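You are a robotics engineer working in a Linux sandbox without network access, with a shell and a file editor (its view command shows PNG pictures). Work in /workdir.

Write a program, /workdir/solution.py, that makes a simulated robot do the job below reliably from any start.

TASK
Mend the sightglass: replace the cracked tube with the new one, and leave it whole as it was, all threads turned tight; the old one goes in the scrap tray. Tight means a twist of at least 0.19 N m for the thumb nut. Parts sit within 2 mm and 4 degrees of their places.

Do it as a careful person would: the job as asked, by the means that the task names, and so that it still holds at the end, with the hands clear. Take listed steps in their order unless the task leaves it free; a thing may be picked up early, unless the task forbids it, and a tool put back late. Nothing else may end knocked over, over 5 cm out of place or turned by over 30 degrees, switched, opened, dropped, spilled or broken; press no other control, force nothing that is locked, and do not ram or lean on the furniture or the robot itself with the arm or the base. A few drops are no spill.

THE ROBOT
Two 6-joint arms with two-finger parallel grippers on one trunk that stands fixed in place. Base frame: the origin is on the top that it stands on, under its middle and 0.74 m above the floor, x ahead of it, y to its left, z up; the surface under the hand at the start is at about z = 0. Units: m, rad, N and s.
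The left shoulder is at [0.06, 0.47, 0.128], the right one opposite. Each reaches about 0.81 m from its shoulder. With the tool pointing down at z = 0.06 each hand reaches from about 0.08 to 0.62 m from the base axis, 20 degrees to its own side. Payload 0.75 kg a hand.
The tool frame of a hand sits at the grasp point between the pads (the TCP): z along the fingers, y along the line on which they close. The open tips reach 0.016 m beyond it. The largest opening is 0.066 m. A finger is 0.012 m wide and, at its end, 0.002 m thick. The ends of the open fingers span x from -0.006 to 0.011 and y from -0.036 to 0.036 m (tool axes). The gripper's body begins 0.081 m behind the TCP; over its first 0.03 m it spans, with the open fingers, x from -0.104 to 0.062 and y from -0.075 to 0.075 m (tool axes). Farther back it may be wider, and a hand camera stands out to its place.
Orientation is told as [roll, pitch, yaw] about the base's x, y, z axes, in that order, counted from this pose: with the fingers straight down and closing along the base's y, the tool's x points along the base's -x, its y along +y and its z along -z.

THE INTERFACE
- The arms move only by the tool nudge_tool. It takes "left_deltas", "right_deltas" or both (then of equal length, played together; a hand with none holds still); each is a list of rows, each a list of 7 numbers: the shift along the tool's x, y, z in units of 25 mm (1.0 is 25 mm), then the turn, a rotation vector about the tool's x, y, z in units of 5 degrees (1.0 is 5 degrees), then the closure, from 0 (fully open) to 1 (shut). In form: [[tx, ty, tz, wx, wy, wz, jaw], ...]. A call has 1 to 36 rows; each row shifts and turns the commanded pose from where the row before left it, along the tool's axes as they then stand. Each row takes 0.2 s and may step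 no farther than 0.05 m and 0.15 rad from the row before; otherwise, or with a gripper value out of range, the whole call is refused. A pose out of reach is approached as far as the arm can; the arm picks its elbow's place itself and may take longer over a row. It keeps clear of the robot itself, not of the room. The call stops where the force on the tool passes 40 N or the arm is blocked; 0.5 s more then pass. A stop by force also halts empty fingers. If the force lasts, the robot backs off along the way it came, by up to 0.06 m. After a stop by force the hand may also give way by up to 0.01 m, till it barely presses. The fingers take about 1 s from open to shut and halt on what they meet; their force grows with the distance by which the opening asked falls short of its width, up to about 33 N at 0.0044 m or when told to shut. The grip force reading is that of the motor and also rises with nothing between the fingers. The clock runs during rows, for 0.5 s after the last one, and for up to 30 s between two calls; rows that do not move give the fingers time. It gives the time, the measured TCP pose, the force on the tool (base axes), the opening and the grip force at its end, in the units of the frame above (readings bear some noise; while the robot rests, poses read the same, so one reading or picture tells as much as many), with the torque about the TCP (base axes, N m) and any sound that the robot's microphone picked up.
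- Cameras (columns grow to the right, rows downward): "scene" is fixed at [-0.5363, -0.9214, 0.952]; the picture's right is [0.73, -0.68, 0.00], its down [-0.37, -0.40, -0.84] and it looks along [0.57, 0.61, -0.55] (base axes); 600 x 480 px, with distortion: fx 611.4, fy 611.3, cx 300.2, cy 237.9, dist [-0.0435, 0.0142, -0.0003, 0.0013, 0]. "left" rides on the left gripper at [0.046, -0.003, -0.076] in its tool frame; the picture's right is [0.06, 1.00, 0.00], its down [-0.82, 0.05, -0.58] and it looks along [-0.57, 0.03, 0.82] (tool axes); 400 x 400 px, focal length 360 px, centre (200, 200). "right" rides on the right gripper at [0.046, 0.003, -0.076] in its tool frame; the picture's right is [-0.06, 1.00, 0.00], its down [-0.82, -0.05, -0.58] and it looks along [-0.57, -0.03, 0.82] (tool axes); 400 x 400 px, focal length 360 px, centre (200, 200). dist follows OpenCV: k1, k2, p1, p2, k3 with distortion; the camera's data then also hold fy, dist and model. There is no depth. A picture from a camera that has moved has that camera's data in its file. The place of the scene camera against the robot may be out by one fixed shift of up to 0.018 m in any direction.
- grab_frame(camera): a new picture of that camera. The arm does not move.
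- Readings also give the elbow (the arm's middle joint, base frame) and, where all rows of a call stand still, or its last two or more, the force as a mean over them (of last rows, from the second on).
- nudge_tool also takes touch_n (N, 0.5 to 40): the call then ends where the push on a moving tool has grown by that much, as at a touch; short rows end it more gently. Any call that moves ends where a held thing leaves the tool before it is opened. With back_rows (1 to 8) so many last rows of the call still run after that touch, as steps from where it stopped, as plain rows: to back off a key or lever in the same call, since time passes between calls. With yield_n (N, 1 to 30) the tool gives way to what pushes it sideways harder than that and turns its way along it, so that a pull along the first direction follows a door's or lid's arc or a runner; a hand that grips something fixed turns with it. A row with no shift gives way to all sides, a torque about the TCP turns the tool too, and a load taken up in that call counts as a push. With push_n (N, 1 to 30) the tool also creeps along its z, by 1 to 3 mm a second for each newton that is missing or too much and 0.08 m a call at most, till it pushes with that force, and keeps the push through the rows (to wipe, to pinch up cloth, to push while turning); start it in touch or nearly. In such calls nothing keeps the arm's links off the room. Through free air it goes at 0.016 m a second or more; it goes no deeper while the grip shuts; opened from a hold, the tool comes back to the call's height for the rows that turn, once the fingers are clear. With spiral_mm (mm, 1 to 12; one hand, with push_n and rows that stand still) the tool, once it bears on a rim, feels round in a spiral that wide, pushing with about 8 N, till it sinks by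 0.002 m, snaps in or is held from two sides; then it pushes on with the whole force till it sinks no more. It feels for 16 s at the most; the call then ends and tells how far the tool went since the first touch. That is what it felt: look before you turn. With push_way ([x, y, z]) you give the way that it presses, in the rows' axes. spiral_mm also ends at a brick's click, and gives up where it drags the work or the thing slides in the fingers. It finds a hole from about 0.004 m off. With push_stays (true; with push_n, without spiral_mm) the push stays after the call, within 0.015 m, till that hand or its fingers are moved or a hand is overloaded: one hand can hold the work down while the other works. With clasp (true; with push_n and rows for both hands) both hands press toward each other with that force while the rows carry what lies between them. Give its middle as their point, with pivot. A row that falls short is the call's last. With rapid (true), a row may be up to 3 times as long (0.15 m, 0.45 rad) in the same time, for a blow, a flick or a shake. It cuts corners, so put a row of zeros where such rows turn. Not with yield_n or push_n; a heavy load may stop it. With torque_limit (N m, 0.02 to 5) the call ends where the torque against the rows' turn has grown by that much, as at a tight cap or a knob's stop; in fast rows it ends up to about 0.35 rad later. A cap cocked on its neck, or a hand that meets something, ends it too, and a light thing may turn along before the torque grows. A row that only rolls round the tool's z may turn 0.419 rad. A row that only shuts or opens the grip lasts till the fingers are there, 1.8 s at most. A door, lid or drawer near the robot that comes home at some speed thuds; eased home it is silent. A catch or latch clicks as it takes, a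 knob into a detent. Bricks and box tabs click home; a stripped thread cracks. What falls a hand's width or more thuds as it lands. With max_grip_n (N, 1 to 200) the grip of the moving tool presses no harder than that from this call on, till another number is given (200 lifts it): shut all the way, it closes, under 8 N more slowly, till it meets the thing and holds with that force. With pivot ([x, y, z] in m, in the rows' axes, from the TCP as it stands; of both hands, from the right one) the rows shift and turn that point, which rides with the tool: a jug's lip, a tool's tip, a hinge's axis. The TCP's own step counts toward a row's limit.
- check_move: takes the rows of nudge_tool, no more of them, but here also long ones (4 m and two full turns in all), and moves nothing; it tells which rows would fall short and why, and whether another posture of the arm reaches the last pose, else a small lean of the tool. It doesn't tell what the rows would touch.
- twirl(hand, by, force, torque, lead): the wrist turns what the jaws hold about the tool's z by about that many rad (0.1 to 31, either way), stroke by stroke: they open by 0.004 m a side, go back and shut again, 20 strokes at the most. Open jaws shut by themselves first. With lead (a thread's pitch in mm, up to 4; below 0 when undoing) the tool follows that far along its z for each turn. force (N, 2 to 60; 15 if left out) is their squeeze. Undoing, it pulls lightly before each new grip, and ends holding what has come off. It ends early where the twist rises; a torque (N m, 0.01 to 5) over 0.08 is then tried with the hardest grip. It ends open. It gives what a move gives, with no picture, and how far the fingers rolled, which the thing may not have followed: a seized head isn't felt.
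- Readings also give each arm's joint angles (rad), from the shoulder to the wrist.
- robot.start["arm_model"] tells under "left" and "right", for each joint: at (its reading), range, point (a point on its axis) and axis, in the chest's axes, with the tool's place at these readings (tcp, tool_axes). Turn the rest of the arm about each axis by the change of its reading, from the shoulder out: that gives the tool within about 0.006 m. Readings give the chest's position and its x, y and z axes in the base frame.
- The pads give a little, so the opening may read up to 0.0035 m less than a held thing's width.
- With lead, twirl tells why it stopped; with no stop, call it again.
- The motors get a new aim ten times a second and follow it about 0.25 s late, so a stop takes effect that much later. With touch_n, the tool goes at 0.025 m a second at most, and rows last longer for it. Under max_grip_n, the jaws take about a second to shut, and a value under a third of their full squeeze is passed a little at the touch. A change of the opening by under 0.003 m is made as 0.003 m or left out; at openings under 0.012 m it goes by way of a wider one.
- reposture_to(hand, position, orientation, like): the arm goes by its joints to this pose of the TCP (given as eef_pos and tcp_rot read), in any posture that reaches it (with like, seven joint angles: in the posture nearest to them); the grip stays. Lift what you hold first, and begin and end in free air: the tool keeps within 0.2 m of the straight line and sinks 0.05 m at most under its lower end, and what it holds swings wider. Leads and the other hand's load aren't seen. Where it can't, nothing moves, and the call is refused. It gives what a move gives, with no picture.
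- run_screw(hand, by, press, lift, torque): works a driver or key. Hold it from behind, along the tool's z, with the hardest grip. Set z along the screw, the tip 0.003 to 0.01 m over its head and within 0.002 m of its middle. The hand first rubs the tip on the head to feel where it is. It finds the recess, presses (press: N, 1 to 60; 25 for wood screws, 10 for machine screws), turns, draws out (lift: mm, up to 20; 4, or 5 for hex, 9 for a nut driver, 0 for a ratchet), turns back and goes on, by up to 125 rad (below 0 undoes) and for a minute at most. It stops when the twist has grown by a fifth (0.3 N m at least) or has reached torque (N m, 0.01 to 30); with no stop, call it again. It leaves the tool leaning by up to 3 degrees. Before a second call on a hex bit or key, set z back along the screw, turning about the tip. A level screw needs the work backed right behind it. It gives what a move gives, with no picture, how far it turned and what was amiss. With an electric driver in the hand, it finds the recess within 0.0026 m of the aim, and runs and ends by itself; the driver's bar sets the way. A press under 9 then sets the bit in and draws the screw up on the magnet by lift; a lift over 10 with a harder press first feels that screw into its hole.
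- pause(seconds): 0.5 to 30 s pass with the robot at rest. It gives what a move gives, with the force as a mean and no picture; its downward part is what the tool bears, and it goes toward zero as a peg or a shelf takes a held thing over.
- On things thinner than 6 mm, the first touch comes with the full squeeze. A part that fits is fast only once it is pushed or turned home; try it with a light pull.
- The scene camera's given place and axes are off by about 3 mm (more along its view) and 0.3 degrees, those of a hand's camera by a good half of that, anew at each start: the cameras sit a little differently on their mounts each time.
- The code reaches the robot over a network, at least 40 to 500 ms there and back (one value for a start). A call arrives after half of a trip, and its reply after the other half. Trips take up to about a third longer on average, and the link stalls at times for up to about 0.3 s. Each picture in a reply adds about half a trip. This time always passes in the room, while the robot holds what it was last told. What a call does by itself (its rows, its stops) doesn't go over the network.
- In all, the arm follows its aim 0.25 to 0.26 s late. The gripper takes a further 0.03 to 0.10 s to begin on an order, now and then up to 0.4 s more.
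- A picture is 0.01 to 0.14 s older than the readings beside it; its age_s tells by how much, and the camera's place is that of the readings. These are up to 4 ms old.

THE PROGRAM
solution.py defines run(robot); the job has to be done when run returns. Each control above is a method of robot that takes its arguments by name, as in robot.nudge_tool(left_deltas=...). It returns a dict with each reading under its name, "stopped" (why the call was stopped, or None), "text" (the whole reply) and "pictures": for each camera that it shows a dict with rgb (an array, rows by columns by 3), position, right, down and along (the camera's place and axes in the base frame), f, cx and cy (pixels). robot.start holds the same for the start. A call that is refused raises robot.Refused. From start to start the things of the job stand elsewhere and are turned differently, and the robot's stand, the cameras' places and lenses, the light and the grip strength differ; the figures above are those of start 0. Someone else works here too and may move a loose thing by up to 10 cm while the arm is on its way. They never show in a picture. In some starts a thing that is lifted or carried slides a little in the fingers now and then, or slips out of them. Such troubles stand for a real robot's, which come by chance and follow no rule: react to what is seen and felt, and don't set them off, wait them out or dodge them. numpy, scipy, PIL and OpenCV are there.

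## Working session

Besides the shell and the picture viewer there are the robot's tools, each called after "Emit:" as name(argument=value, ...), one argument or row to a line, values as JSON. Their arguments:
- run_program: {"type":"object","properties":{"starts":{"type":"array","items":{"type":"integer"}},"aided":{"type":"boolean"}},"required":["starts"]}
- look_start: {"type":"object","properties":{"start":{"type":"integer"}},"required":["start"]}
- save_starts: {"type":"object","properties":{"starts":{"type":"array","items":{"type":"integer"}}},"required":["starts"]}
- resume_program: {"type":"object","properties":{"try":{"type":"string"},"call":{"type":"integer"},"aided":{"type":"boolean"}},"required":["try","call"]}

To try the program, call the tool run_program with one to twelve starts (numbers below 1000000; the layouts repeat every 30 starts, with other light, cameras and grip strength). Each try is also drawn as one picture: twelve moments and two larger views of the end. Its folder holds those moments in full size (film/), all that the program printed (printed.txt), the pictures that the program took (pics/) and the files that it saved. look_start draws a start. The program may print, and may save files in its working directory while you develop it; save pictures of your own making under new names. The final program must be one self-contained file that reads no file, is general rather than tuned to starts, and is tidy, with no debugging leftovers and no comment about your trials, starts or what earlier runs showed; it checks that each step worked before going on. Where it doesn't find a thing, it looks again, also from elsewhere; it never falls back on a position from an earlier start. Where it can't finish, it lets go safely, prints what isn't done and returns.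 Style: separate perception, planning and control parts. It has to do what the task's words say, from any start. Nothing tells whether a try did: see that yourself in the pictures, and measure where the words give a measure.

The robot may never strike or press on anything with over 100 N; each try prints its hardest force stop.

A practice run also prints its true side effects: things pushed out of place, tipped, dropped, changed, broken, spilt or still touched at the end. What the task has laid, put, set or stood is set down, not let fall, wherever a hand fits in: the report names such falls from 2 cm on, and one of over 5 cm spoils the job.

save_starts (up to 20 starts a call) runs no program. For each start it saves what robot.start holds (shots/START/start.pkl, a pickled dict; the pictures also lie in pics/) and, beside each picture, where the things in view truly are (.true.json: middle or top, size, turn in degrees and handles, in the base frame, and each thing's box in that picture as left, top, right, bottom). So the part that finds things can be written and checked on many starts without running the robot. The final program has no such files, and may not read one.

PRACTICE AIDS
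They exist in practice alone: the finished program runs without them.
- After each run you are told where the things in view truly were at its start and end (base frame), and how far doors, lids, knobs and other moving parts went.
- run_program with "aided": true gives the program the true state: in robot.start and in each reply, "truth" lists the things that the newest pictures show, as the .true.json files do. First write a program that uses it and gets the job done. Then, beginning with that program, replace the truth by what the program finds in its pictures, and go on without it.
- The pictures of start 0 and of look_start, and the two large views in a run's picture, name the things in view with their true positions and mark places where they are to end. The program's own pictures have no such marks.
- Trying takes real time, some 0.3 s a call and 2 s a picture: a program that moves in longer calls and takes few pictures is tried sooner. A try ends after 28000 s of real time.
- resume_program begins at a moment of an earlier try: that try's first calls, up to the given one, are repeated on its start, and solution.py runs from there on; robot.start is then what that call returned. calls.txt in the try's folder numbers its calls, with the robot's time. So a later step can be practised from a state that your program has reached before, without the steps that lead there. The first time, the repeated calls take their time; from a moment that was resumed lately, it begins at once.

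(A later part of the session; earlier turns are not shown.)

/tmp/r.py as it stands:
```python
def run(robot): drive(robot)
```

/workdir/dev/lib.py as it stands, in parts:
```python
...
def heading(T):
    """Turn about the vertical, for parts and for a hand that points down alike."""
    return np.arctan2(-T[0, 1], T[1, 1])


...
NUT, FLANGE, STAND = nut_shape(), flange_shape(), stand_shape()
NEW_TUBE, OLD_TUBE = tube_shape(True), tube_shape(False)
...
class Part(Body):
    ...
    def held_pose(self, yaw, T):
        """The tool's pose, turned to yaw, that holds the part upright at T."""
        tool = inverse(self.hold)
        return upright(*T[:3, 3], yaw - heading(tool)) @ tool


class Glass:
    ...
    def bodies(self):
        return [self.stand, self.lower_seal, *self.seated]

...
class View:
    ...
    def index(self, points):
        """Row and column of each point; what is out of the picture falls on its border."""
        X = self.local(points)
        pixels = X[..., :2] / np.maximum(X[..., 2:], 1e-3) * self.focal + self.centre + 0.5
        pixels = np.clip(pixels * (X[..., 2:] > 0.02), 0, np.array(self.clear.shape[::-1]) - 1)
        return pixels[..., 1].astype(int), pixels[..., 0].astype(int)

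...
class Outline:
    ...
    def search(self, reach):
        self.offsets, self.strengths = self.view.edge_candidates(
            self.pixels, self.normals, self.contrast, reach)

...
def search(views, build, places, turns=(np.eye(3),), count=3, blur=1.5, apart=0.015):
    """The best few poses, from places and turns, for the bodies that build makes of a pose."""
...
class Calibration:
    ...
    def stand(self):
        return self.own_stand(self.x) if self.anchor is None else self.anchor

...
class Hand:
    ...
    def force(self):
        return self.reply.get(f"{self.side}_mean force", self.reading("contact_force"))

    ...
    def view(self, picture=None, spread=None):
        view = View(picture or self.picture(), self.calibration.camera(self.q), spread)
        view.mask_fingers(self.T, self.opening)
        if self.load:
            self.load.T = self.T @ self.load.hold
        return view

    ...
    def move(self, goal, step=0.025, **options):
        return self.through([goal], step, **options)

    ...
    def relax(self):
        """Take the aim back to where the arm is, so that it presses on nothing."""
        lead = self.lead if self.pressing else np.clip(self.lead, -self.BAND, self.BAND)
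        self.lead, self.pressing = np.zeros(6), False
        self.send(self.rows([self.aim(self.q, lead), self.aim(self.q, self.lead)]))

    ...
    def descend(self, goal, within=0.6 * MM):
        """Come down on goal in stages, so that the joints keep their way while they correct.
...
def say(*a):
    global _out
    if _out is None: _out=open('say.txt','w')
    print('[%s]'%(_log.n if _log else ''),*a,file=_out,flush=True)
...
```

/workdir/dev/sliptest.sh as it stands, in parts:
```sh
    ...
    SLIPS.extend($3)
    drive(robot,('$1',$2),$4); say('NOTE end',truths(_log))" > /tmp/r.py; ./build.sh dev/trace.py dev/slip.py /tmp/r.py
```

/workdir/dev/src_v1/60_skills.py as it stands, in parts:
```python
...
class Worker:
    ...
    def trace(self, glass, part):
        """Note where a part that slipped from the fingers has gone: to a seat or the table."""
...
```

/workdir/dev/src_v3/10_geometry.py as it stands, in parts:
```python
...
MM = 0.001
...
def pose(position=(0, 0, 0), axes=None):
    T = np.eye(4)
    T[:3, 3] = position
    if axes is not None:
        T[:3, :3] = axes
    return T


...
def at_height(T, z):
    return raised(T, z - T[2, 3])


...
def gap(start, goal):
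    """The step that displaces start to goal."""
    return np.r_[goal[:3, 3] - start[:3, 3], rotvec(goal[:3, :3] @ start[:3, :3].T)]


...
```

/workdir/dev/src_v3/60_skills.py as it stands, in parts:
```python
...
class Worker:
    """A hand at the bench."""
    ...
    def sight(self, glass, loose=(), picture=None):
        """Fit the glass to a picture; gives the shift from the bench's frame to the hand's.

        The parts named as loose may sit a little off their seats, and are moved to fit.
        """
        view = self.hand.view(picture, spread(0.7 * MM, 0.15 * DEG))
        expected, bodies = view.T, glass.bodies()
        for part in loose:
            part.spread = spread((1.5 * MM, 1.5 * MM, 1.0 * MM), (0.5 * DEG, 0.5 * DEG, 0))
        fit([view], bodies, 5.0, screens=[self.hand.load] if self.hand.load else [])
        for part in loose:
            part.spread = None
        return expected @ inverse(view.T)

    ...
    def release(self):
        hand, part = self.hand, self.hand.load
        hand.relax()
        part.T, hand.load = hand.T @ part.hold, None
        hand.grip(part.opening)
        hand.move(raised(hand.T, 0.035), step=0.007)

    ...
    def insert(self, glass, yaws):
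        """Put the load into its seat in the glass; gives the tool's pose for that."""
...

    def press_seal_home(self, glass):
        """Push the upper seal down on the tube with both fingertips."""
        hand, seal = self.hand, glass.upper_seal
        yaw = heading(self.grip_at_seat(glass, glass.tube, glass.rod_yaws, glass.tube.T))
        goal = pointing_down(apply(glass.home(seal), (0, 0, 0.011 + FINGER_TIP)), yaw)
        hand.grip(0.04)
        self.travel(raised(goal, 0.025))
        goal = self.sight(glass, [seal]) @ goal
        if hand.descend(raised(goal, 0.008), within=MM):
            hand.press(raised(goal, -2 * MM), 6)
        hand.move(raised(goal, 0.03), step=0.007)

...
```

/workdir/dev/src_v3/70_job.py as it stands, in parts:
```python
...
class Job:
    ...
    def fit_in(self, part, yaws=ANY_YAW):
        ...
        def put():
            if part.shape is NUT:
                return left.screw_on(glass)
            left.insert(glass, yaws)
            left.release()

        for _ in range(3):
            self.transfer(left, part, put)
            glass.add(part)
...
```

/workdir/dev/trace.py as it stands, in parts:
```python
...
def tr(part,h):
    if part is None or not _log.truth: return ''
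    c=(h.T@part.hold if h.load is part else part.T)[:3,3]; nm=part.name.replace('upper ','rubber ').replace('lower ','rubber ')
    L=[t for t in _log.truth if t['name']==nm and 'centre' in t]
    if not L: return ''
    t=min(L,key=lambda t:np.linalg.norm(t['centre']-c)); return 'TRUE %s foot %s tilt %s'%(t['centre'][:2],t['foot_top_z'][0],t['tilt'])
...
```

```bash
cd /workdir && cat > dev/offs.py <<'E'
import sys,glob,re,pickle,collections
import numpy as np
def readlog(d):
    L=[]
    with open(d+'/log.pkl','rb') as f:
        while True:
            try: n,k,r=pickle.load(f); L.append(r.get('truth') if 'pictures' in r and r['pictures'] else None)
            except EOFError: return L
S=collections.defaultdict(list)
for pat in sys.argv[1:]:
  for d in sorted(glob.glob('/workdir/runs/'+pat+'_start*')):
    L=readlog(d); say=open(d+'/say.txt').read()
    if 'FAILED' in say: continue
    marks={m.group(2):int(m.group(1)) for m in re.finditer(r'\[(\d+)\] ===== (\w+)',say)}
    c0=[t for t in L[0] if t['name']=='top flange'][0]['centre'][:2]
    def last(name,zlo,zhi,a,b):
        for T in L[a:b+1][::-1]:
            for t in T or []:
                if t['name']==name and 'centre' in t and zlo<t['centre'][2]<zhi and np.hypot(*np.subtract(t['centre'][:2],c0))<.01: return np.round(np.subtract(t['centre'][:2],c0)*1e3)
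    for key,a,b in (('before out',marks['take_seal_off'],marks['take_tube_out']),('after out',marks['take_tube_out'],marks['put_tube_in']),('after in',marks['put_tube_in'],marks['put_seal_on']),('after seal',marks['put_seal_on'],marks['put_flange_on']),('after flange',marks['put_flange_on'],marks['put_nuts_on']),('end',marks['scrap_tube'],len(L))):
        for nm,lab,lo,hi in (('rubber seal','lower',.06,.07),('new tube','tube',.095,.105),('rubber seal','upper',.13,.14),('top flange','flange',.15,.156)):
            v=last(nm,lo,hi,a,b)
            if v is not None: S[key,lab].append(v)
for k,v in S.items():
    v=np.array(v); c=collections.Counter(map(lambda x:tuple(x.astype(int).tolist()),v))
    print(k,len(v),'mean',v.mean(0).round(2),dict(c.most_common()))
E
python3 dev/offs.py 079 081 082 086
```

```text
('before out', 'lower') 46 mean [-0.11  0.  ] {(0, 0): 40, (-1, 1): 2, (-1, 0): 2, (0, -1): 1, (-1, -1): 1}
('before out', 'upper') 46 mean [0. 0.] {(0, 0): 46}
('after out', 'lower') 46 mean [ 0.24 -0.09] {(0, 0): 13, (1, -1): 10, (0, -1): 7, (1, 0): 4, (0, 2): 4, (-1, 1): 3, (-1, 0): 3, (2, 1): 1, (1, 1): 1}
('after in', 'lower') 46 mean [0.2 0. ] {(0, 0): 20, (1, 0): 8, (0, 1): 5, (0, -1): 4, (1, -1): 3, (-1, -1): 2, (-1, 1): 2, (1, 1): 2}
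('after in', 'tube') 46 mean [ 0.15 -0.15] {(0, 0): 17, (1, 0): 8, (1, -1): 5, (-1, -1): 4, (-1, 1): 3, (0, -1): 3, (1, 1): 2, (-1, 0): 2, (0, -2): 1, (1, 2): 1}
('after seal', 'lower') 46 mean [ 0.17 -0.04] {(0, 0): 21, (1, 0): 8, (0, -1): 4, (1, -1): 3, (0, 1): 3, (-1, -1): 2, (-1, 1): 2, (1, 1): 2, (-1, 0): 1}
('after seal', 'tube') 46 mean [ 0.15 -0.15] {(0, 0): 16, (1, 0): 7, (1, -1): 5, (0, -1): 5, (-1, -1): 4, (1, 1): 3, (-1, 0): 3, (-1, 1): 2, (1, 2): 1}
('after seal', 'upper') 46 mean [ 0.15 -0.09] {(0, 0): 8, (-1, 0): 7, (0, 1): 6, (1, 0): 5, (1, -1): 5, (0, -1): 4, (1, 2): 2, (1, 1): 2, (-1, -1): 2, (0, -2): 2, (2, -1): 1, (1, -2): 1, (-1, 2): 1}
('after flange', 'lower') 46 mean [ 0.15 -0.04] {(0, 0): 22, (1, 0): 7, (0, -1): 4, (1, -1): 3, (0, 1): 3, (-1, -1): 2, (-1, 1): 2, (1, 1): 2, (-1, 0): 1}
('after flange', 'tube') 46 mean [ 0.15 -0.17] {(0, 0): 15, (1, 0): 7, (0, -1): 6, (1, -1): 5, (-1, -1): 4, (1, 1): 3, (-1, 0): 3, (-1, 1): 2, (1, 2): 1}
('after flange', 'upper') 46 mean [ 0.15 -0.11] {(0, 0): 10, (-1, 0): 6, (0, 1): 6, (1, -1): 5, (0, -1): 4, (1, 1): 4, (1, 0): 3, (-1, -1): 2, (0, -2): 2, (2, -1): 1, (1, -2): 1, (-1, 1): 1, (1, 2): 1}
('after flange', 'flange') 46 mean [ 0.07 -0.39] {(0, -1): 18, (0, 0): 11, (1, -1): 5, (0, 1): 4, (-1, 0): 4, (1, 0): 3, (-1, 1): 1}
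('end', 'lower') 46 mean [ 0.2  -0.02] {(0, 0): 20, (1, 0): 8, (0, -1): 5, (0, 1): 4, (1, -1): 3, (-1, 1): 2, (1, 1): 2, (-1, 0): 1, (-1, -1): 1}
('end', 'tube') 46 mean [ 0.15 -0.15] {(0, 0): 16, (1, 0): 7, (1, -1): 5, (0, -1): 5, (-1, -1): 4, (1, 1): 3, (-1, 0): 3, (-1, 1): 2, (1, 2): 1}
('end', 'upper') 46 mean [ 0.2  -0.11] {(0, 0): 10, (0, 1): 6, (1, -1): 5, (-1, 0): 5, (0, -1): 4, (1, 1): 4, (1, 0): 4, (-1, -1): 2, (0, -2): 2, (2, -1): 1, (1, -2): 1, (-1, 1): 1, (1, 2): 1}
('end', 'flange') 46 mean [ 0.09 -0.35] {(0, -1): 17, (0, 0): 13, (0, 1): 4, (1, -1): 4, (1, 0): 4, (-1, 0): 3, (-1, 1): 1}
```

```bash
cd /workdir && cat > dev/offs2.py <<'E'
import sys,glob,re
import numpy as np
def vec(s): return np.array(s.split(),float)
for step,name in (('put_tube_in','new tube'),('put_seal_on','upper seal')):
  rows=[]
  for pat in sys.argv[1:]:
    for d in sorted(glob.glob('/workdir/runs/'+pat+'_start*')):
      say=open(d+'/say.txt').read()
      if '===== '+step not in say: continue
      seg=say.split('===== '+step)[1].split('=====')[0].split('\n')
      st=[l for l in seg if ' seated ' in l]
      if not st or 'TRUE' not in st[-1]: continue
      k=seg.index(st[-1]); seen=vec(re.findall(r'body\[([^\]]*)\]',seg[k-1])[-1])[:2]
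      true=vec(re.search(r'TRUE \[([^\]]*)\]',st[-1]).group(1).replace(',',' '))*1e3
      true=true-np.round((true-(20,10))/50)*50-(20,10)
      ins=[i for i,l in enumerate(seg) if '] insert' in l][-1]
      pr=[l for l in seg[:ins] if '] press' in l]
      de=[l for l in seg[:ins] if '] descend' in l]
      m=lambda l:vec(re.search(r'miss \[([^\]]*)\]',l).group(1))[:2]
      tv=lambda l:(lambda t:t-np.round((t-(20,10))/50)*50-(20,10))(vec(re.search(r'TRUE \[([^\]]*)\]',l).group(1).replace(',',' '))*1e3) if 'TRUE' in l else np.full(2,np.nan)
      rows.append((d[-3:],len(pr),m(de[-1]),m(pr[-1]),tv(de[-1]),tv(pr[-1]),seen,true))
  print(step,len(rows))
  A=lambda i:np.array([r[i] for r in rows])
  print(' rms descend miss',np.sqrt((A(2)**2).mean(0)).round(2),'press miss',np.sqrt((A(3)**2).mean(0)).round(2),A(3).mean(0).round(2),'true',np.sqrt((A(7)**2).mean(0)).round(2),'true-press',np.sqrt(((A(7)-A(3))**2).mean(0)).round(2),'true-seen',np.sqrt(((A(7)-A(6))**2).mean(0)).round(2),(A(7)-A(6)).mean(0).round(2))
  for r in rows:
    if np.abs(r[7]).max()>1.5 or np.hypot(*r[6])>1.15: print(' ',r[0],'n',r[1],'desc',r[2],'press',r[3],'true@desc',r[4].round(),'true@press',r[5].round(),'seen',r[6],'true',r[7].round())
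E
python3 dev/offs2.py 079 080 081 082 086
```

```text
put_tube_in 58
 rms descend miss [0.36 0.37] press miss [0.46 0.54] [ 0.05 -0.09] true [0.73 0.75] true-press [0.48 0.5 ] true-seen [0.34 0.32] [ 0.16 -0.01]
  209 n 1 desc [-0.22 -0.21] press [-0.07 -1.35] true@desc [0. 0.] true@press [ 0. -2.] seen [-0.09 -1.32] true [ 0. -2.]
  210 n 1 desc [-0.4   0.27] press [ 0.65 -0.99] true@desc [0. 0.] true@press [ 1. -1.] seen [ 1.05 -1.3 ] true [ 1. -1.]
  300 n 1 desc [ 0.01 -0.49] press [ 1.15 -0.45] true@desc [ 0. -1.] true@press [1. 0.] seen [ 1.32 -0.57] true [ 1. -1.]
  308 n 1 desc [0.37 0.14] press [-0.38 -0.68] true@desc [0. 0.] true@press [0. 0.] seen [-1.17 -0.78] true [-1. -1.]
  315 n 1 desc [ 0.11 -0.31] press [-0.34 -0.11] true@desc [0. 0.] true@press [-1. -1.] seen [-1.32 -0.85] true [-1. -1.]
  306 n 1 desc [-0.42 -0.22] press [-0.52 -0.25] true@desc [-1.  0.] true@press [-1. -1.] seen [-0.88 -0.81] true [-1. -1.]
  319 n 1 desc [1.18 0.26] press [0.43 0.5 ] true@desc [1. 0.] true@press [1. 0.] seen [1.01 0.73] true [1. 0.]
  320 n 1 desc [-0.06 -0.23] press [-0.44 -0.48] true@desc [0. 0.] true@press [-1. -1.] seen [-0.9  -0.88] true [-1. -1.]
  325 n 1 desc [0.8  0.25] press [ 0.4  -0.93] true@desc [1. 0.] true@press [ 0. -2.] seen [ 0.06 -1.45] true [ 0. -1.]
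  327 n 1 desc [-0.5   0.13] press [-0.65 -0.16] true@desc [0. 0.] true@press [0. 0.] seen [-1.15 -0.44] true [-1.  0.]
  332 n 1 desc [0.08 1.03] press [-0.4  0.2] true@desc [0. 1.] true@press [-1.  0.] seen [-1.23  0.64] true [-1.  1.]
  334 n 1 desc [ 0.2  -0.52] press [-0.54  0.3 ] true@desc [ 0. -1.] true@press [-1.  0.] seen [-1.15 -0.07] true [-1.  0.]
  335 n 2 desc [ 0.05 -0.01] press [-0.62 -0.3 ] true@desc [0. 0.] true@press [-1. -1.] seen [-1.06 -1.02] true [-1. -1.]
  340 n 1 desc [0.4  0.33] press [1.01 1.13] true@desc [1. 0.] true@press [1. 1.] seen [0.96 1.53] true [1. 2.]
  343 n 1 desc [-0.09  0.37] press [ 0.03 -1.02] true@desc [0. 0.] true@press [ 0. -1.] seen [-0.32 -1.22] true [ 0. -1.]
  345 n 1 desc [0.09 0.44] press [0.65 0.02] true@desc [0. 0.] true@press [0. 0.] seen [ 0.97 -1.32] true [ 1. -1.]
  346 n 2 desc [ 0.01 -0.1 ] press [0.33 0.55] true@desc [0. 0.] true@press [1. 1.] seen [0.6  1.04] true [1. 1.]
put_seal_on 56
 rms descend miss [0.35 0.44] press miss [0.48 0.73] [ 0.29 -0.45] true [0.81 0.93] true-press [0.9  1.11] true-seen [0.7  0.76] [-0.05  0.21]
  211 n 1 desc [ 0.11 -0.09] press [ 0.53 -0.38] true@desc [0. 1.] true@press [1. 1.] seen [0.55 0.48] true [1. 2.]
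  300 n 1 desc [-0.43  0.31] press [0.68 0.01] true@desc [1. 0.] true@press [2. 0.] seen [ 0.87 -0.67] true [ 2. -1.]
  315 n 1 desc [-0.03  0.56] press [ 0.56 -1.85] true@desc [-1.  0.] true@press [ 0. -3.] seen [-0.86  0.21] true [-2.  0.]
  323 n 1 desc [-0.2   0.55] press [0.52 0.02] true@desc [0. 0.] true@press [ 1. -1.] seen [ 0.3  -0.91] true [ 0. -2.]
  325 n 1 desc [-0.21  0.23] press [ 0.51 -0.31] true@desc [ 0. -1.] true@press [ 0. -2.] seen [ 0.19 -0.85] true [ 0. -2.]
  328 n 1 desc [-0.23  0.25] press [ 0.58 -1.21] true@desc [0. 1.] true@press [ 0. -1.] seen [ 0.55 -1.26] true [ 1. -2.]
  329 n 1 desc [-0.19 -0.19] press [ 0.76 -0.75] true@desc [-1. -1.] true@press [ 0. -1.] seen [ 0.98 -0.82] true [ 0. -1.]
  332 n 1 desc [-0.45  0.17] press [ 0.61 -0.28] true@desc [-1.  1.] true@press [0. 0.] seen [-0.52  0.54] true [-1.  2.]
  340 n 1 desc [ 0.51 -0.61] press [0.11 0.08] true@desc [2. 1.] true@press [1. 2.] seen [0.28 0.02] true [1. 2.]
```

```bash
cd /workdir && python3 - <<'E'
p='src/60_skills.py'; s=open(p).read()
s=s.replace('''    def press_seal_home(self, glass):
''','''    def centre_load(self, glass):
        """Shift the seated load, within the play of its seat, onto the axis of the glass."""
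        hand, part = self.hand, self.hand.load
        height = hand.T[2, 3]
        for _ in range(5):
            hand.relax()
            self.sight(glass, {glass.tube, part})
            miss = gap(part.T, glass.stand.T)[:3] * (1, 1, 0)
            if np.linalg.norm(miss) < 0.6 * MM:
                return
            hand.move(at_height(pose(miss) @ hand.T, height), rest=3)

    def press_seal_home(self, glass):
''')
open(p,'w').write(s)
E
grep -n "def sight" -A16 src/60_skills.py | tail -10; sed -n '/^class Body/,/^$/p' src/10_geometry.py; sed -n '/^def gap/,/^$/p' src/10_geometry.py
```

```text
94-        for part in loose:
95-            part.spread = spread((1.5 * MM, 1.5 * MM, 1.0 * MM), (0.5 * DEG, 0.5 * DEG, 0))
96-        fit([view], bodies, 5.0, screens=[self.hand.load] if self.hand.load else [])
97-        for part in loose:
98-            part.spread = None
99-        return expected @ inverse(view.T)
100-
101-    def sees_seated(self, glass, part):
102-        """Whether a picture shows the part where it belongs."""
103-        part.T = home = glass.home(part)
class Body:
    """A shape at a pose. With a spread, a fit to pictures may move it by about that much."""

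def gap(start, goal):
    """The step that displaces start to goal."""
    return np.r_[goal[:3, 3] - start[:3, 3], rotvec(goal[:3, :3] @ start[:3, :3].T)]
```

```bash
cd /workdir && python3 - <<'E'
p='src/60_skills.py'; s=open(p).read()
s=s.replace('''        expected, bodies = view.T, glass.bodies()
        for part in loose:''','''        expected, bodies = view.T, list(dict.fromkeys([*glass.bodies(), *loose]))
        for part in loose:''')
s=s.replace("self.sight(glass, {glass.tube, part})","self.sight(glass, [glass.tube, part])")
open(p,'w').write(s)
p='src/70_job.py'; s=open(p).read()
s=s.replace('''            left.insert(glass, yaws)
            left.release()
''','''            left.insert(glass, yaws)
            if part.shape is not FLANGE:
                left.centre_load(glass)
            left.release()
''')
open(p,'w').write(s)
open('dev/trace.py','a').write('''
_sg=Worker.sight
def _sight(self,glass,loose=(),picture=None):
    r=_sg(self,glass,loose,picture)
    import inspect
    if inspect.stack()[1].function in ('centre_load','_ss','sees_seated'):
        p=loose[-1]; say('CENTRE',inspect.stack()[1].function,p.name,gap(glass.stand.T,p.T)[:3]*1e3,'%.2f/%d'%(p.support,p.points),'handz %.1f'%(self.hand.T[2,3]*1e3),'Fz%.0f'%self.hand.force[2],tr(p,self.hand))
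    return r
Worker.sight=_sight
''')
E
echo 'def run(robot): drive(robot,None,7)' > /tmp/r.py; ./build.sh dev/trace.py /tmp/r.py; echo ok
```

```text
ok
```

Emit:
run_program(
  starts=[209,300,315,325,328,340],
  aided=true,
)

```text
start 209: the program ran to its end; ended at 756 s after 423 calls; force stops 0; side effects: none; picture: runs/090_start209/film.png
truly, at the start (base frame, m): new tube middle [0.21, 0.479, 0.038], turned -43.0 degrees; top flange middle [0.17, 0.11, 0.152], turned -90.0 degrees; thumb nut middle [0.214, 0.11, 0.164], turned -90.0 degrees; thumb nut middle [0.148, 0.148, 0.164], turned -90.0 degrees; thumb nut middle [0.148, 0.072, 0.164], turned -90.0 degrees; cracked tube middle [0.17, 0.11, 0.099], turned -90.0 degrees; scrap tray top [0.158, -0.096, 0.004], turned -116.0 degrees; leaflet middle [0.445, 0.289, 0.133], turned -74.0 degrees
truly, at the end (base frame, m): rubber seal middle [0.17, 0.109, 0.063], turned -88.0 degrees; new tube middle [0.17, 0.109, 0.099], turned -58.0 degrees; rubber seal middle [0.17, 0.11, 0.134], turned -90.0 degrees; top flange middle [0.18, 0.286, 0.017], turned -89.0 degrees; thumb nut middle [-0.007, 0.185, 0.018], turned -28.0 degrees; thumb nut middle [-0.037, 0.255, 0.018], turned -36.0 degrees; thumb nut middle [-0.098, 0.202, 0.018], turned -32.0 degrees; cracked tube middle [0.303, -0.002, 0.038], turned -75.0 degrees; scrap tray top [0.158, -0.096, 0.004], turned -116.0 degrees; scrap tray middle [0.158, -0.096, 0.02], turned -116.0 degrees; leaflet middle [0.445, 0.289, 0.133], turned -74.0 degrees; can bell middle [-0.1, 0.09, 0.015], turned -77.0 degrees

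start 300: the program ran to its end; ended at 782 s after 439 calls; force stops 0; side effects: none; picture: runs/090_start300/film.png
truly, at the start (base frame, m): new tube middle [0.271, 0.253, 0.038], turned 127.0 degrees; top flange middle [0.22, 0.11, 0.152], turned -90.0 degrees; thumb nut middle [0.264, 0.11, 0.164], turned -90.0 degrees; thumb nut middle [0.198, 0.148, 0.164], turned -90.0 degrees; thumb nut middle [0.198, 0.072, 0.164], turned -90.0 degrees; cracked tube middle [0.22, 0.11, 0.099], turned -90.0 degrees; scrap tray top [0.143, -0.185, 0.004], turned -78.0 degrees; leaflet middle [0.513, 0.299, 0.133], turned -92.0 degrees
truly, at the end (base frame, m): rubber seal middle [0.22, 0.11, 0.063], turned -92.0 degrees; new tube middle [0.219, 0.11, 0.099], turned 141.0 degrees; rubber seal middle [0.22, 0.11, 0.134], turned -121.0 degrees; top flange middle [0.057, 0.243, 0.017], turned -75.0 degrees; thumb nut middle [0.346, 0.321, 0.018], turned 39.0 degrees; thumb nut middle [-0.053, 0.282, 0.018], turned -75.0 degrees; thumb nut middle [-0.052, 0.192, 0.018], turned -42.0 degrees; cracked tube middle [0.127, -0.057, 0.038], turned -120.0 degrees; scrap tray top [0.143, -0.185, 0.004], turned -78.0 degrees; can bell middle [-0.05, 0.09, 0.015], turned -77.0 degrees; leaflet middle [0.513, 0.299, 0.133], turned -92.0 degrees; scrap tray middle [0.143, -0.185, 0.02], turned -78.0 degrees

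start 315: the program ran to its end; ended at 1009 s after 537 calls; force stops 0; side effects: none; picture: runs/090_start315/film.png
truly, at the start (base frame, m): new tube middle [0.248, 0.438, 0.038], turned 176.0 degrees; top flange middle [0.17, 0.11, 0.152], turned -90.0 degrees; thumb nut middle [0.214, 0.11, 0.164], turned -90.0 degrees; thumb nut middle [0.148, 0.072, 0.164], turned -90.0 degrees; cracked tube middle [0.17, 0.11, 0.099], turned -90.0 degrees; scrap tray top [0.086, -0.194, 0.004], turned -64.0 degrees; leaflet middle [0.437, 0.276, 0.133], turned -108.0 degrees
truly, at the end (base frame, m): rubber seal middle [0.17, 0.111, 0.063], turned -97.0 degrees; new tube middle [0.17, 0.111, 0.099], turned 143.0 degrees; rubber seal middle [0.17, 0.11, 0.134], turned -90.0 degrees; top flange middle [0.189, 0.293, 0.017], turned -88.0 degrees; thumb nut middle [-0.019, 0.176, 0.018], turned -32.0 degrees; thumb nut middle [-0.052, 0.242, 0.018], turned -35.0 degrees; thumb nut middle [-0.104, 0.303, 0.018], turned -60.0 degrees; cracked tube middle [0.208, -0.048, 0.038], turned -89.0 degrees; scrap tray top [0.086, -0.194, 0.004], turned -64.0 degrees; can bell middle [-0.1, 0.09, 0.015], turned -77.0 degrees; leaflet middle [0.437, 0.276, 0.133], turned -108.0 degrees; scrap tray middle [0.086, -0.194, 0.02], turned -64.0 degrees

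start 325: the program ran to its end; ended at 777 s after 453 calls; force stops 0; side effects: none; picture: runs/090_start325/film.png
truly, at the start (base frame, m): rubber seal middle [0.22, 0.11, 0.063], turned -90.0 degrees; new tube middle [0.292, 0.306, 0.038], turned 10.0 degrees; top flange middle [0.22, 0.11, 0.152], turned -90.0 degrees; thumb nut middle [0.264, 0.11, 0.164], turned -90.0 degrees; thumb nut middle [0.198, 0.148, 0.164], turned -90.0 degrees; thumb nut middle [0.198, 0.072, 0.164], turned -90.0 degrees; cracked tube middle [0.22, 0.11, 0.099], turned -90.0 degrees; scrap tray top [0.213, -0.079, 0.004], turned -85.0 degrees; leaflet middle [0.503, 0.311, 0.133], turned -85.0 degrees
truly, at the end (base frame, m): rubber seal middle [0.221, 0.109, 0.063], turned -90.0 degrees; new tube middle [0.221, 0.108, 0.099], turned -18.0 degrees; rubber seal middle [0.22, 0.109, 0.134], turned -138.0 degrees; top flange middle [0.047, 0.234, 0.017], turned -106.0 degrees; thumb nut middle [0.178, 0.275, 0.018], turned -69.0 degrees; thumb nut middle [-0.065, 0.276, 0.018], turned -77.0 degrees; thumb nut middle [-0.067, 0.186, 0.018], turned -40.0 degrees; cracked tube middle [0.092, -0.067, 0.038], turned -106.0 degrees; scrap tray top [0.213, -0.079, 0.004], turned -85.0 degrees; scrap tray middle [0.213, -0.079, 0.02], turned -85.0 degrees; leaflet middle [0.503, 0.311, 0.133], turned -85.0 degrees; can bell middle [-0.05, 0.09, 0.015], turned -77.0 degrees

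start 328: the program ran to its end; ended at 666 s after 419 calls; force stops 0; side effects: none; picture: runs/090_start328/film.png
truly, at the start (base frame, m): new tube middle [0.183, 0.305, 0.038], turned -12.0 degrees; top flange middle [0.17, 0.11, 0.152], turned -90.0 degrees; thumb nut middle [0.214, 0.11, 0.164], turned -90.0 degrees; thumb nut middle [0.148, 0.148, 0.164], turned -90.0 degrees; thumb nut middle [0.148, 0.072, 0.164], turned -90.0 degrees; cracked tube middle [0.17, 0.11, 0.099], turned -90.0 degrees; scrap tray top [0.252, -0.155, 0.004], turned -124.0 degrees; leaflet middle [0.463, 0.228, 0.133], turned -92.0 degrees; scrap tray middle [0.252, -0.155, 0.02], turned -124.0 degrees
truly, at the end (base frame, m): rubber seal middle [0.17, 0.109, 0.063], turned -92.0 degrees; new tube middle [0.171, 0.11, 0.099], turned -26.0 degrees; rubber seal middle [0.17, 0.11, 0.134], turned -77.0 degrees; top flange middle [0.006, 0.23, 0.017], turned -75.0 degrees; thumb nut middle [-0.095, 0.29, 0.018], turned -60.0 degrees; thumb nut middle [-0.104, 0.189, 0.018], turned -34.0 degrees; cracked tube middle [0.186, -0.051, 0.038], turned -94.0 degrees; scrap tray top [0.252, -0.155, 0.004], turned -124.0 degrees; leaflet middle [0.463, 0.228, 0.133], turned -92.0 degrees; can bell middle [-0.1, 0.09, 0.015], turned -77.0 degrees; scrap tray middle [0.252, -0.155, 0.02], turned -124.0 degrees

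start 340: the program ran to its end; ended at 708 s after 444 calls; force stops 0; side effects: none; picture: runs/090_start340/film.png
truly, at the start (base frame, m): rubber seal middle [0.17, 0.06, 0.063], turned -90.0 degrees; new tube middle [0.166, 0.231, 0.038], turned 153.0 degrees; top flange middle [0.17, 0.06, 0.152], turned -90.0 degrees; thumb nut middle [0.214, 0.06, 0.164], turned -90.0 degrees; thumb nut middle [0.148, 0.098, 0.164], turned -90.0 degrees; thumb nut middle [0.148, 0.022, 0.164], turned -90.0 degrees; cracked tube middle [0.17, 0.06, 0.099], turned -90.0 degrees; scrap tray top [0.083, -0.248, 0.004], turned -77.0 degrees; leaflet middle [0.398, 0.253, 0.133], turned -95.0 degrees; scrap tray middle [0.083, -0.248, 0.02], turned -77.0 degrees
truly, at the end (base frame, m): rubber seal middle [0.17, 0.059, 0.063], turned -90.0 degrees; new tube middle [0.171, 0.059, 0.099], turned 165.0 degrees; rubber seal middle [0.171, 0.059, 0.134], turned -87.0 degrees; top flange middle [0.034, 0.231, 0.017], turned -89.0 degrees; thumb nut middle [0.227, 0.299, 0.018], turned 22.0 degrees; thumb nut middle [-0.064, 0.291, 0.018], turned -60.0 degrees; thumb nut middle [-0.115, 0.231, 0.018], turned -44.0 degrees; cracked tube middle [0.085, -0.06, 0.038], turned -119.0 degrees; scrap tray top [0.083, -0.248, 0.004], turned -77.0 degrees; leaflet middle [0.398, 0.253, 0.133], turned -95.0 degrees; can bell middle [-0.1, 0.04, 0.015], turned -77.0 degrees; scrap tray middle [0.083, -0.248, 0.02], turned -77.0 degrees
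```

```bash
cd /workdir && for d in runs/090_start*; do echo $d; grep -E "CENTRE|FAILED|NOTE (dropped|seated)|press_seal" $d/say.txt | sed 's/CENTRE //; s/centre_load/c/; s/sees_seated/S/' | cut -c1-130; done
```

```text
runs/090_start209
[367] c new tube [-0.15  1.63 62.05] 0.75/295 handz 136.1 Fz-2 TRUE [0.17, 0.112] foot 0.061 tilt 0
[370] c new tube [-0.32  0.87 62.22] 0.73/308 handz 136.0 Fz0 TRUE [0.17, 0.111] foot 0.061 tilt 0
[373] c new tube [ 0.06 -0.58 61.82] 0.73/314 handz 135.8 Fz-0 TRUE [0.17, 0.109] foot 0.061 tilt 0
[377] S new tube [-0.01 -0.77 61.94] 0.74/294 handz 169.0 Fz-6 TRUE [0.17, 0.109] foot 0.061 tilt 0
[410] c upper seal [ -0.04  -0.62 131.44] 0.81/144 handz 153.8 Fz3 TRUE [0.17, 0.11] foot 0.131 tilt 179
[413] c upper seal [  1.55   0.63 132.95] 0.81/144 handz 155.2 Fz2 TRUE [0.171, 0.111] foot 0.132 tilt 179
[416] c upper seal [  0.81   0.07 131.53] 0.81/144 handz 153.8 Fz-0 TRUE [0.171, 0.11] foot 0.131 tilt 179
[419] c upper seal [  0.02  -0.01 131.69] 0.81/144 handz 154.0 Fz-2 TRUE [0.17, 0.11] foot 0.131 tilt 179
[423] S upper seal [  0.04   0.08 129.15] 0.83/159 handz 188.6 Fz-5 TRUE [0.17, 0.11] foot 0.129 tilt 180
runs/090_start300
[376] c new tube [ 0.43  0.93 61.47] 0.74/316 handz 137.1 Fz-1 TRUE [0.221, 0.111] foot 0.061 tilt 0
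[379] c new tube [ 1.32  0.18 61.66] 0.74/315 handz 137.3 Fz-1 TRUE [0.221, 0.11] foot 0.061 tilt 0
[382] c new tube [ 1.38  0.06 61.89] 0.73/315 handz 137.2 Fz-1 TRUE [0.221, 0.11] foot 0.061 tilt 0
[385] c new tube [ 1.05 -0.03 61.98] 0.73/321 handz 137.3 Fz-2 TRUE [0.221, 0.11] foot 0.061 tilt 0
[388] c new tube [-0.26 -1.35 61.63] 0.73/303 handz 137.4 Fz-3 TRUE [0.22, 0.109] foot 0.061 tilt 1
[393] S new tube [-0.78 -0.07 61.93] 0.75/301 handz 170.3 Fz-6 TRUE [0.219, 0.11] foot 0.061 tilt 0
[432] c upper seal [ -0.82   0.22 130.98] 0.81/152 handz 153.2 Fz1 TRUE [0.219, 0.11] foot 0.13 tilt 179
[435] c upper seal [  0.06   0.34 131.45] 0.81/151 handz 153.7 Fz-0 TRUE [0.22, 0.111] foot 0.13 tilt 178
[439] S upper seal [ -0.29  -0.06 129.22] 0.82/167 handz 183.3 Fz-7 TRUE [0.22, 0.11] foot 0.129 tilt 180
runs/090_start315
[479] c new tube [ 0.51 -2.31 61.81] 0.72/301 handz 134.4 Fz1 TRUE [0.171, 0.108] foot 0.061 tilt 0
[482] c new tube [ 0.55 -2.31 62.09] 0.72/301 handz 134.6 Fz-4 TRUE [0.171, 0.108] foot 0.061 tilt 0
[485] c new tube [ 0.84 -2.09 62.5 ] 0.72/301 handz 135.1 Fz0 TRUE [0.171, 0.108] foot 0.061 tilt 1
[488] c new tube [ 0.56 -1.24 62.2 ] 0.72/307 handz 134.9 Fz6 TRUE [0.171, 0.109] foot 0.061 tilt 1
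[491] c new tube [ 0.14  0.42 62.46] 0.71/323 handz 134.9 Fz2 TRUE [0.17, 0.111] foot 0.061 tilt 1
[495] S new tube [ 0.04  0.73 61.78] 0.75/313 handz 166.7 Fz-5 TRUE [0.17, 0.111] foot 0.061 tilt 0
[524] c upper seal [  0.81   0.34 132.18] 0.79/154 handz 154.3 Fz2 TRUE [0.171, 0.11] foot 0.131 tilt 179
[527] c upper seal [  0.86  -0.04 132.54] 0.80/154 handz 154.6 Fz1 TRUE [0.171, 0.11] foot 0.132 tilt 179
[530] c upper seal [  0.73   0.14 132.21] 0.80/154 handz 154.3 Fz2 TRUE [0.171, 0.11] foot 0.131 tilt 179
[533] c upper seal [  0.39  -0.14 132.43] 0.79/154 handz 154.4 Fz-2 TRUE [0.17, 0.11] foot 0.131 tilt 179
[537] S upper seal [  0.08   0.15 129.16] 0.80/168 handz 188.2 Fz-5 TRUE [0.17, 0.11] foot 0.129 tilt 180
runs/090_start325
[390] c new tube [-0.04 -1.63 61.8 ] 0.74/296 handz 135.6 Fz-0 TRUE [0.22, 0.109] foot 0.061 tilt 0
[393] c new tube [-0.68 -1.05 62.13] 0.72/301 handz 135.8 Fz-1 TRUE [0.22, 0.109] foot 0.061 tilt 0
[396] c new tube [-0.14  1.92 62.31] 0.74/296 handz 136.0 Fz-4 TRUE [0.22, 0.112] foot 0.061 tilt 0
[399] c new tube [-0.63  1.7  62.35] 0.74/297 handz 135.7 Fz-5 TRUE [0.22, 0.112] foot 0.061 tilt 0
[402] c new tube [-0.26  0.92 62.9 ] 0.73/303 handz 136.3 Fz-4 TRUE [0.22, 0.111] foot 0.061 tilt 0
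[407] S new tube [ 1.22 -1.51 61.87] 0.76/293 handz 168.7 Fz-6 TRUE [0.221, 0.109] foot 0.061 tilt 0
[437] c upper seal [  0.79  -1.76 132.19] 0.83/148 handz 154.0 Fz4 TRUE [0.221, 0.108] foot 0.131 tilt 178
[440] c upper seal [  0.64   0.   132.52] 0.81/147 handz 154.3 Fz-2 TRUE [0.221, 0.11] foot 0.131 tilt 178
[443] c upper seal [  0.8    0.07 132.61] 0.81/147 handz 154.6 Fz-1 TRUE [0.221, 0.11] foot 0.131 tilt 178
[446] c upper seal [  0.77   0.17 132.63] 0.81/147 handz 154.6 Fz-0 TRUE [0.221, 0.11] foot 0.131 tilt 178
[449] c upper seal [  0.43  -0.34 132.7 ] 0.81/147 handz 154.4 Fz5 TRUE [0.22, 0.11] foot 0.131 tilt 178
[453] S upper seal [  0.42  -1.15 129.29] 0.83/161 handz 187.4 Fz-6 TRUE [0.22, 0.109] foot 0.129 tilt 180
runs/090_start328
[369] c new tube [-0.55 -0.88 61.93] 0.71/312 handz 137.8 Fz-1 TRUE [0.17, 0.11] foot 0.061 tilt 0
[372] c new tube [ 0.44 -0.02 61.99] 0.72/336 handz 137.8 Fz6 TRUE [0.171, 0.11] foot 0.061 tilt 1
[376] S new tube [ 0.43  0.05 61.98] 0.73/316 handz 171.2 Fz-6 TRUE [0.171, 0.11] foot 0.061 tilt 0
[415] c upper seal [  0.06  -0.46 131.4 ] 0.81/152 handz 153.5 Fz3 TRUE [0.17, 0.11] foot 0.13 tilt 179
[419] S upper seal [  0.14   0.06 129.15] 0.81/167 handz 188.1 Fz-6 TRUE [0.17, 0.11] foot 0.129 tilt 180
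runs/090_start340
[376] c new tube [-0.31 -1.85 61.9 ] 0.73/293 handz 140.5 Fz7 TRUE [0.17, 0.058] foot 0.061 tilt 0
[379] c new tube [ 0.46 -2.05 61.87] 0.74/293 handz 140.6 Fz6 TRUE [0.171, 0.058] foot 0.061 tilt 1
[382] c new tube [ 0.44 -1.94 62.27] 0.74/294 handz 140.7 Fz6 TRUE [0.171, 0.059] foot 0.061 tilt 1
[385] c new tube [ 0.18 -1.02 62.26] 0.73/302 handz 140.9 Fz-3 TRUE [0.17, 0.06] foot 0.061 tilt 1
[388] c new tube [ 0.38 -1.13 62.44] 0.73/304 handz 140.9 Fz-2 TRUE [0.171, 0.06] foot 0.061 tilt 2
[393] S new tube [ 0.5  -1.3  61.88] 0.74/288 handz 173.4 Fz-6 TRUE [0.171, 0.059] foot 0.061 tilt 0
[427] c upper seal [  0.36  -0.56 132.22] 0.81/148 handz 153.5 Fz6 TRUE [0.171, 0.06] foot 0.131 tilt 178
[430] c upper seal [  0.04   0.78 132.41] 0.81/148 handz 153.6 Fz-0 TRUE [0.17, 0.061] foot 0.131 tilt 178
[433] c upper seal [ -0.58   0.17 132.5 ] 0.81/148 handz 153.9 Fz-0 TRUE [0.17, 0.06] foot 0.131 tilt 178
[436] c upper seal [ -0.62   0.29 132.72] 0.81/148 handz 154.1 Fz-3 TRUE [0.169, 0.06] foot 0.131 tilt 178
[439] c upper seal [  0.04   1.65 132.44] 0.80/148 handz 154.1 Fz-3 TRUE [0.17, 0.062] foot 0.131 tilt 178
[444] S upper seal [  0.46  -0.99 129.42] 0.82/162 handz 184.1 Fz-6 TRUE [0.171, 0.059] foot 0.129 tilt 180
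```

```bash
cd /workdir && python3 - <<'E'
import re
p='src/60_skills.py'; s=open(p).read()
a=s.index('    def centre_load'); b=s.index('    def press_seal_home')
s=s[:a]+'''    def centre_tube(self, glass):
        """Lift the seated tube a little and lower it again, till it is on the axis of the glass."""
        hand, tube = self.hand, self.hand.load
        hand.relax()
        height = hand.T[2, 3] + 1.5 * MM
        for _ in range(8):
            self.sight(glass, [tube])
            miss = gap(tube.T, glass.stand.T)[:3] * (1, 1, 0)
            if np.linalg.norm(miss) < 0.7 * MM:
                return
            goal = tube.held_pose(heading(hand.T), pose(miss) @ hand.T @ tube.hold)
            hand.move(at_height(goal, height + 2.5 * MM), rest=2)
            hand.descend(at_height(goal, height), within=0.4 * MM)

'''+s[b:]
open(p,'w').write(s)
p='src/70_job.py'; s=open(p).read()
s=s.replace('''            if part.shape is not FLANGE:
                left.centre_load(glass)
''','''            if part.shape is NEW_TUBE:
                left.centre_tube(glass)
''')
open(p,'w').write(s)
p='dev/trace.py'; s=open(p).read(); s=s.replace("'centre_load'","'centre_tube'"); open(p,'w').write(s)
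E
python3 - <<'E'
import glob,re,collections
import numpy as np
S=collections.defaultdict(list)
for d in sorted(glob.glob('/workdir/runs/0[78][0-9]_start*')):
    try: L=open(d+'/say.txt').read().split('\n')
    except: continue
    for i,l in enumerate(L):
        m=re.search(r' seated ([a-z ]+) (True|False)',l)
        if m and m.group(2)=='True':
            S[m.group(1)].append(np.array(re.findall(r'body\[([^\]]*)\]',L[i-1])[-1].split(),float))
for k,v in S.items():
    v=np.array(v); print(k,len(v),'lat',np.percentile(np.hypot(v[:,0],v[:,1]),[50,90,99,100]).round(2),'z',np.percentile(v[:,2],[0,50,100]).round(2))
E
./build.sh dev/trace.py /tmp/r.py
```

```text
new tube 83 lat [0.92 1.55 1.83 1.84] z [-1.72  0.87  1.08]
upper seal 80 lat [0.64 1.07 1.42 1.57] z [-2.1  -0.8  -0.44]
top flange 79 lat [0.71 1.03 1.27 1.29] z [-0.99 -0.44  0.18]
thumb nut 241 lat [0.69 0.96 1.15 1.23] z [-0.01  0.67  1.49]
```

Emit:
run_program(
  starts=[209,300,315,325,328,340],
  aided=true,
)

```text
start 209: the program ran to its end; ended at 721 s after 393 calls; force stops 0; side effects: none; picture: runs/091_start209/film.png
truly, at the start (base frame, m): new tube middle [0.21, 0.479, 0.038], turned -43.0 degrees; top flange middle [0.17, 0.11, 0.152], turned -90.0 degrees; thumb nut middle [0.214, 0.11, 0.164], turned -90.0 degrees; thumb nut middle [0.148, 0.148, 0.164], turned -90.0 degrees; thumb nut middle [0.148, 0.072, 0.164], turned -90.0 degrees; cracked tube middle [0.17, 0.11, 0.099], turned -90.0 degrees; scrap tray top [0.158, -0.096, 0.004], turned -116.0 degrees; leaflet middle [0.445, 0.289, 0.133], turned -74.0 degrees
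truly, at the end (base frame, m): rubber seal middle [0.17, 0.11, 0.063], turned -91.0 degrees; new tube middle [0.17, 0.11, 0.099], turned -59.0 degrees; rubber seal middle [0.17, 0.11, 0.134], turned -91.0 degrees; top flange middle [0.178, 0.287, 0.017], turned -89.0 degrees; thumb nut middle [-0.008, 0.185, 0.018], turned -31.0 degrees; thumb nut middle [-0.038, 0.255, 0.018], turned -37.0 degrees; thumb nut middle [-0.097, 0.205, 0.018], turned -31.0 degrees; cracked tube middle [0.304, -0.002, 0.038], turned -76.0 degrees; scrap tray top [0.158, -0.096, 0.004], turned -116.0 degrees; scrap tray middle [0.158, -0.096, 0.02], turned -116.0 degrees; leaflet middle [0.445, 0.289, 0.133], turned -74.0 degrees; can bell middle [-0.1, 0.09, 0.015], turned -77.0 degrees

start 300: the program ran to its end; ended at 716 s after 393 calls; force stops 0; side effects: none; picture: runs/091_start300/film.png
truly, at the start (base frame, m): new tube middle [0.271, 0.253, 0.038], turned 127.0 degrees; top flange middle [0.22, 0.11, 0.152], turned -90.0 degrees; thumb nut middle [0.264, 0.11, 0.164], turned -90.0 degrees; thumb nut middle [0.198, 0.148, 0.164], turned -90.0 degrees; thumb nut middle [0.198, 0.072, 0.164], turned -90.0 degrees; cracked tube middle [0.22, 0.11, 0.099], turned -90.0 degrees; scrap tray top [0.143, -0.185, 0.004], turned -78.0 degrees; leaflet middle [0.513, 0.299, 0.133], turned -92.0 degrees
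truly, at the end (base frame, m): rubber seal middle [0.22, 0.11, 0.063], turned -89.0 degrees; new tube middle [0.22, 0.11, 0.099], turned 129.0 degrees; rubber seal middle [0.221, 0.11, 0.134], turned -118.0 degrees; top flange middle [0.057, 0.242, 0.017], turned -105.0 degrees; thumb nut middle [0.346, 0.321, 0.018], turned 36.0 degrees; thumb nut middle [-0.052, 0.281, 0.018], turned -77.0 degrees; thumb nut middle [-0.052, 0.193, 0.018], turned -38.0 degrees; cracked tube middle [0.128, -0.058, 0.038], turned -120.0 degrees; scrap tray top [0.143, -0.185, 0.004], turned -78.0 degrees; can bell middle [-0.05, 0.09, 0.015], turned -77.0 degrees; leaflet middle [0.513, 0.299, 0.133], turned -92.0 degrees; scrap tray middle [0.143, -0.185, 0.02], turned -78.0 degrees

start 315: the program ran to its end; ended at 860 s after 439 calls; force stops 0; side effects: none; picture: runs/091_start315/film.png
truly, at the start (base frame, m): new tube middle [0.248, 0.438, 0.038], turned 176.0 degrees; top flange middle [0.17, 0.11, 0.152], turned -90.0 degrees; thumb nut middle [0.214, 0.11, 0.164], turned -90.0 degrees; thumb nut middle [0.148, 0.072, 0.164], turned -90.0 degrees; cracked tube middle [0.17, 0.11, 0.099], turned -90.0 degrees; scrap tray top [0.086, -0.194, 0.004], turned -64.0 degrees; leaflet middle [0.437, 0.276, 0.133], turned -108.0 degrees
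truly, at the end (base frame, m): rubber seal middle [0.17, 0.111, 0.063], turned -93.0 degrees; new tube middle [0.171, 0.111, 0.099], turned 111.0 degrees; rubber seal middle [0.171, 0.111, 0.134], turned -95.0 degrees; top flange middle [0.189, 0.293, 0.017], turned -89.0 degrees; thumb nut middle [-0.019, 0.174, 0.018], turned -29.0 degrees; thumb nut middle [-0.051, 0.245, 0.018], turned -33.0 degrees; thumb nut middle [-0.105, 0.305, 0.018], turned -61.0 degrees; cracked tube middle [0.209, -0.048, 0.038], turned -91.0 degrees; scrap tray top [0.086, -0.194, 0.004], turned -64.0 degrees; leaflet middle [0.437, 0.276, 0.133], turned -108.0 degrees; can bell middle [-0.1, 0.09, 0.015], turned -77.0 degrees; scrap tray middle [0.086, -0.194, 0.02], turned -64.0 degrees

start 325: the program ran to its end; ended at 765 s after 435 calls; force stops 0; side effects: none; picture: runs/091_start325/film.png
truly, at the start (base frame, m): rubber seal middle [0.22, 0.11, 0.063], turned -90.0 degrees; new tube middle [0.292, 0.306, 0.038], turned 10.0 degrees; top flange middle [0.22, 0.11, 0.152], turned -90.0 degrees; thumb nut middle [0.264, 0.11, 0.164], turned -90.0 degrees; thumb nut middle [0.198, 0.148, 0.164], turned -90.0 degrees; thumb nut middle [0.198, 0.072, 0.164], turned -90.0 degrees; cracked tube middle [0.22, 0.11, 0.099], turned -90.0 degrees; scrap tray top [0.213, -0.079, 0.004], turned -85.0 degrees; leaflet middle [0.503, 0.311, 0.133], turned -85.0 degrees
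truly, at the end (base frame, m): rubber seal middle [0.22, 0.111, 0.063], turned -88.0 degrees; new tube middle [0.22, 0.111, 0.099], turned -17.0 degrees; rubber seal middle [0.22, 0.112, 0.134], turned -135.0 degrees; top flange middle [0.046, 0.234, 0.017], turned -77.0 degrees; thumb nut middle [0.179, 0.272, 0.018], turned -70.0 degrees; thumb nut middle [-0.061, 0.277, 0.018], turned -80.0 degrees; thumb nut middle [-0.067, 0.186, 0.018], turned -44.0 degrees; cracked tube middle [0.091, -0.067, 0.038], turned -106.0 degrees; scrap tray top [0.213, -0.079, 0.004], turned -85.0 degrees; scrap tray middle [0.213, -0.079, 0.02], turned -85.0 degrees; leaflet middle [0.503, 0.311, 0.133], turned -85.0 degrees; can bell middle [-0.05, 0.09, 0.015], turned -77.0 degrees

start 328: the program ran to its end; ended at 675 s after 427 calls; force stops 0; side effects: none; picture: runs/091_start328/film.png
truly, at the start (base frame, m): new tube middle [0.183, 0.305, 0.038], turned -12.0 degrees; top flange middle [0.17, 0.11, 0.152], turned -90.0 degrees; thumb nut middle [0.214, 0.11, 0.164], turned -90.0 degrees; thumb nut middle [0.148, 0.148, 0.164], turned -90.0 degrees; thumb nut middle [0.148, 0.072, 0.164], turned -90.0 degrees; cracked tube middle [0.17, 0.11, 0.099], turned -90.0 degrees; scrap tray top [0.252, -0.155, 0.004], turned -124.0 degrees; leaflet middle [0.463, 0.228, 0.133], turned -92.0 degrees; scrap tray middle [0.252, -0.155, 0.02], turned -124.0 degrees
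truly, at the end (base frame, m): rubber seal middle [0.17, 0.109, 0.063], turned -89.0 degrees; new tube middle [0.17, 0.11, 0.099], turned -27.0 degrees; rubber seal middle [0.17, 0.11, 0.134], turned -93.0 degrees; top flange middle [0.005, 0.23, 0.017], turned -105.0 degrees; thumb nut middle [-0.094, 0.29, 0.018], turned -61.0 degrees; thumb nut middle [-0.104, 0.189, 0.018], turned -37.0 degrees; cracked tube middle [0.186, -0.054, 0.038], turned -91.0 degrees; scrap tray top [0.252, -0.155, 0.004], turned -124.0 degrees; leaflet middle [0.463, 0.228, 0.133], turned -92.0 degrees; can bell middle [-0.1, 0.09, 0.015], turned -77.0 degrees; scrap tray middle [0.252, -0.155, 0.02], turned -124.0 degrees

start 340: the program ran to its end; ended at 920 s after 600 calls; force stops 0; side effects: none; picture: runs/091_start340/film.png
truly, at the start (base frame, m): rubber seal middle [0.17, 0.06, 0.063], turned -90.0 degrees; new tube middle [0.166, 0.231, 0.038], turned 153.0 degrees; top flange middle [0.17, 0.06, 0.152], turned -90.0 degrees; thumb nut middle [0.214, 0.06, 0.164], turned -90.0 degrees; thumb nut middle [0.148, 0.098, 0.164], turned -90.0 degrees; thumb nut middle [0.148, 0.022, 0.164], turned -90.0 degrees; cracked tube middle [0.17, 0.06, 0.099], turned -90.0 degrees; scrap tray top [0.083, -0.248, 0.004], turned -77.0 degrees; leaflet middle [0.398, 0.253, 0.133], turned -95.0 degrees; scrap tray middle [0.083, -0.248, 0.02], turned -77.0 degrees
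truly, at the end (base frame, m): rubber seal middle [0.17, 0.06, 0.064], turned -92.0 degrees; new tube middle [0.17, 0.06, 0.099], turned 166.0 degrees; rubber seal middle [-0.007, 0.172, 0.006], turned -66.0 degrees; top flange middle [0.041, 0.234, 0.017], turned -85.0 degrees; thumb nut middle [0.225, 0.3, 0.018], turned 22.0 degrees; thumb nut middle [-0.065, 0.291, 0.018], turned -63.0 degrees; thumb nut middle [-0.115, 0.231, 0.018], turned -46.0 degrees; cracked tube middle [0.084, -0.059, 0.038], turned -119.0 degrees; scrap tray top [0.083, -0.248, 0.004], turned -77.0 degrees; can bell middle [-0.1, 0.04, 0.015], turned -77.0 degrees; leaflet middle [0.398, 0.253, 0.133], turned -95.0 degrees; scrap tray middle [0.083, -0.248, 0.02], turned -77.0 degrees
```

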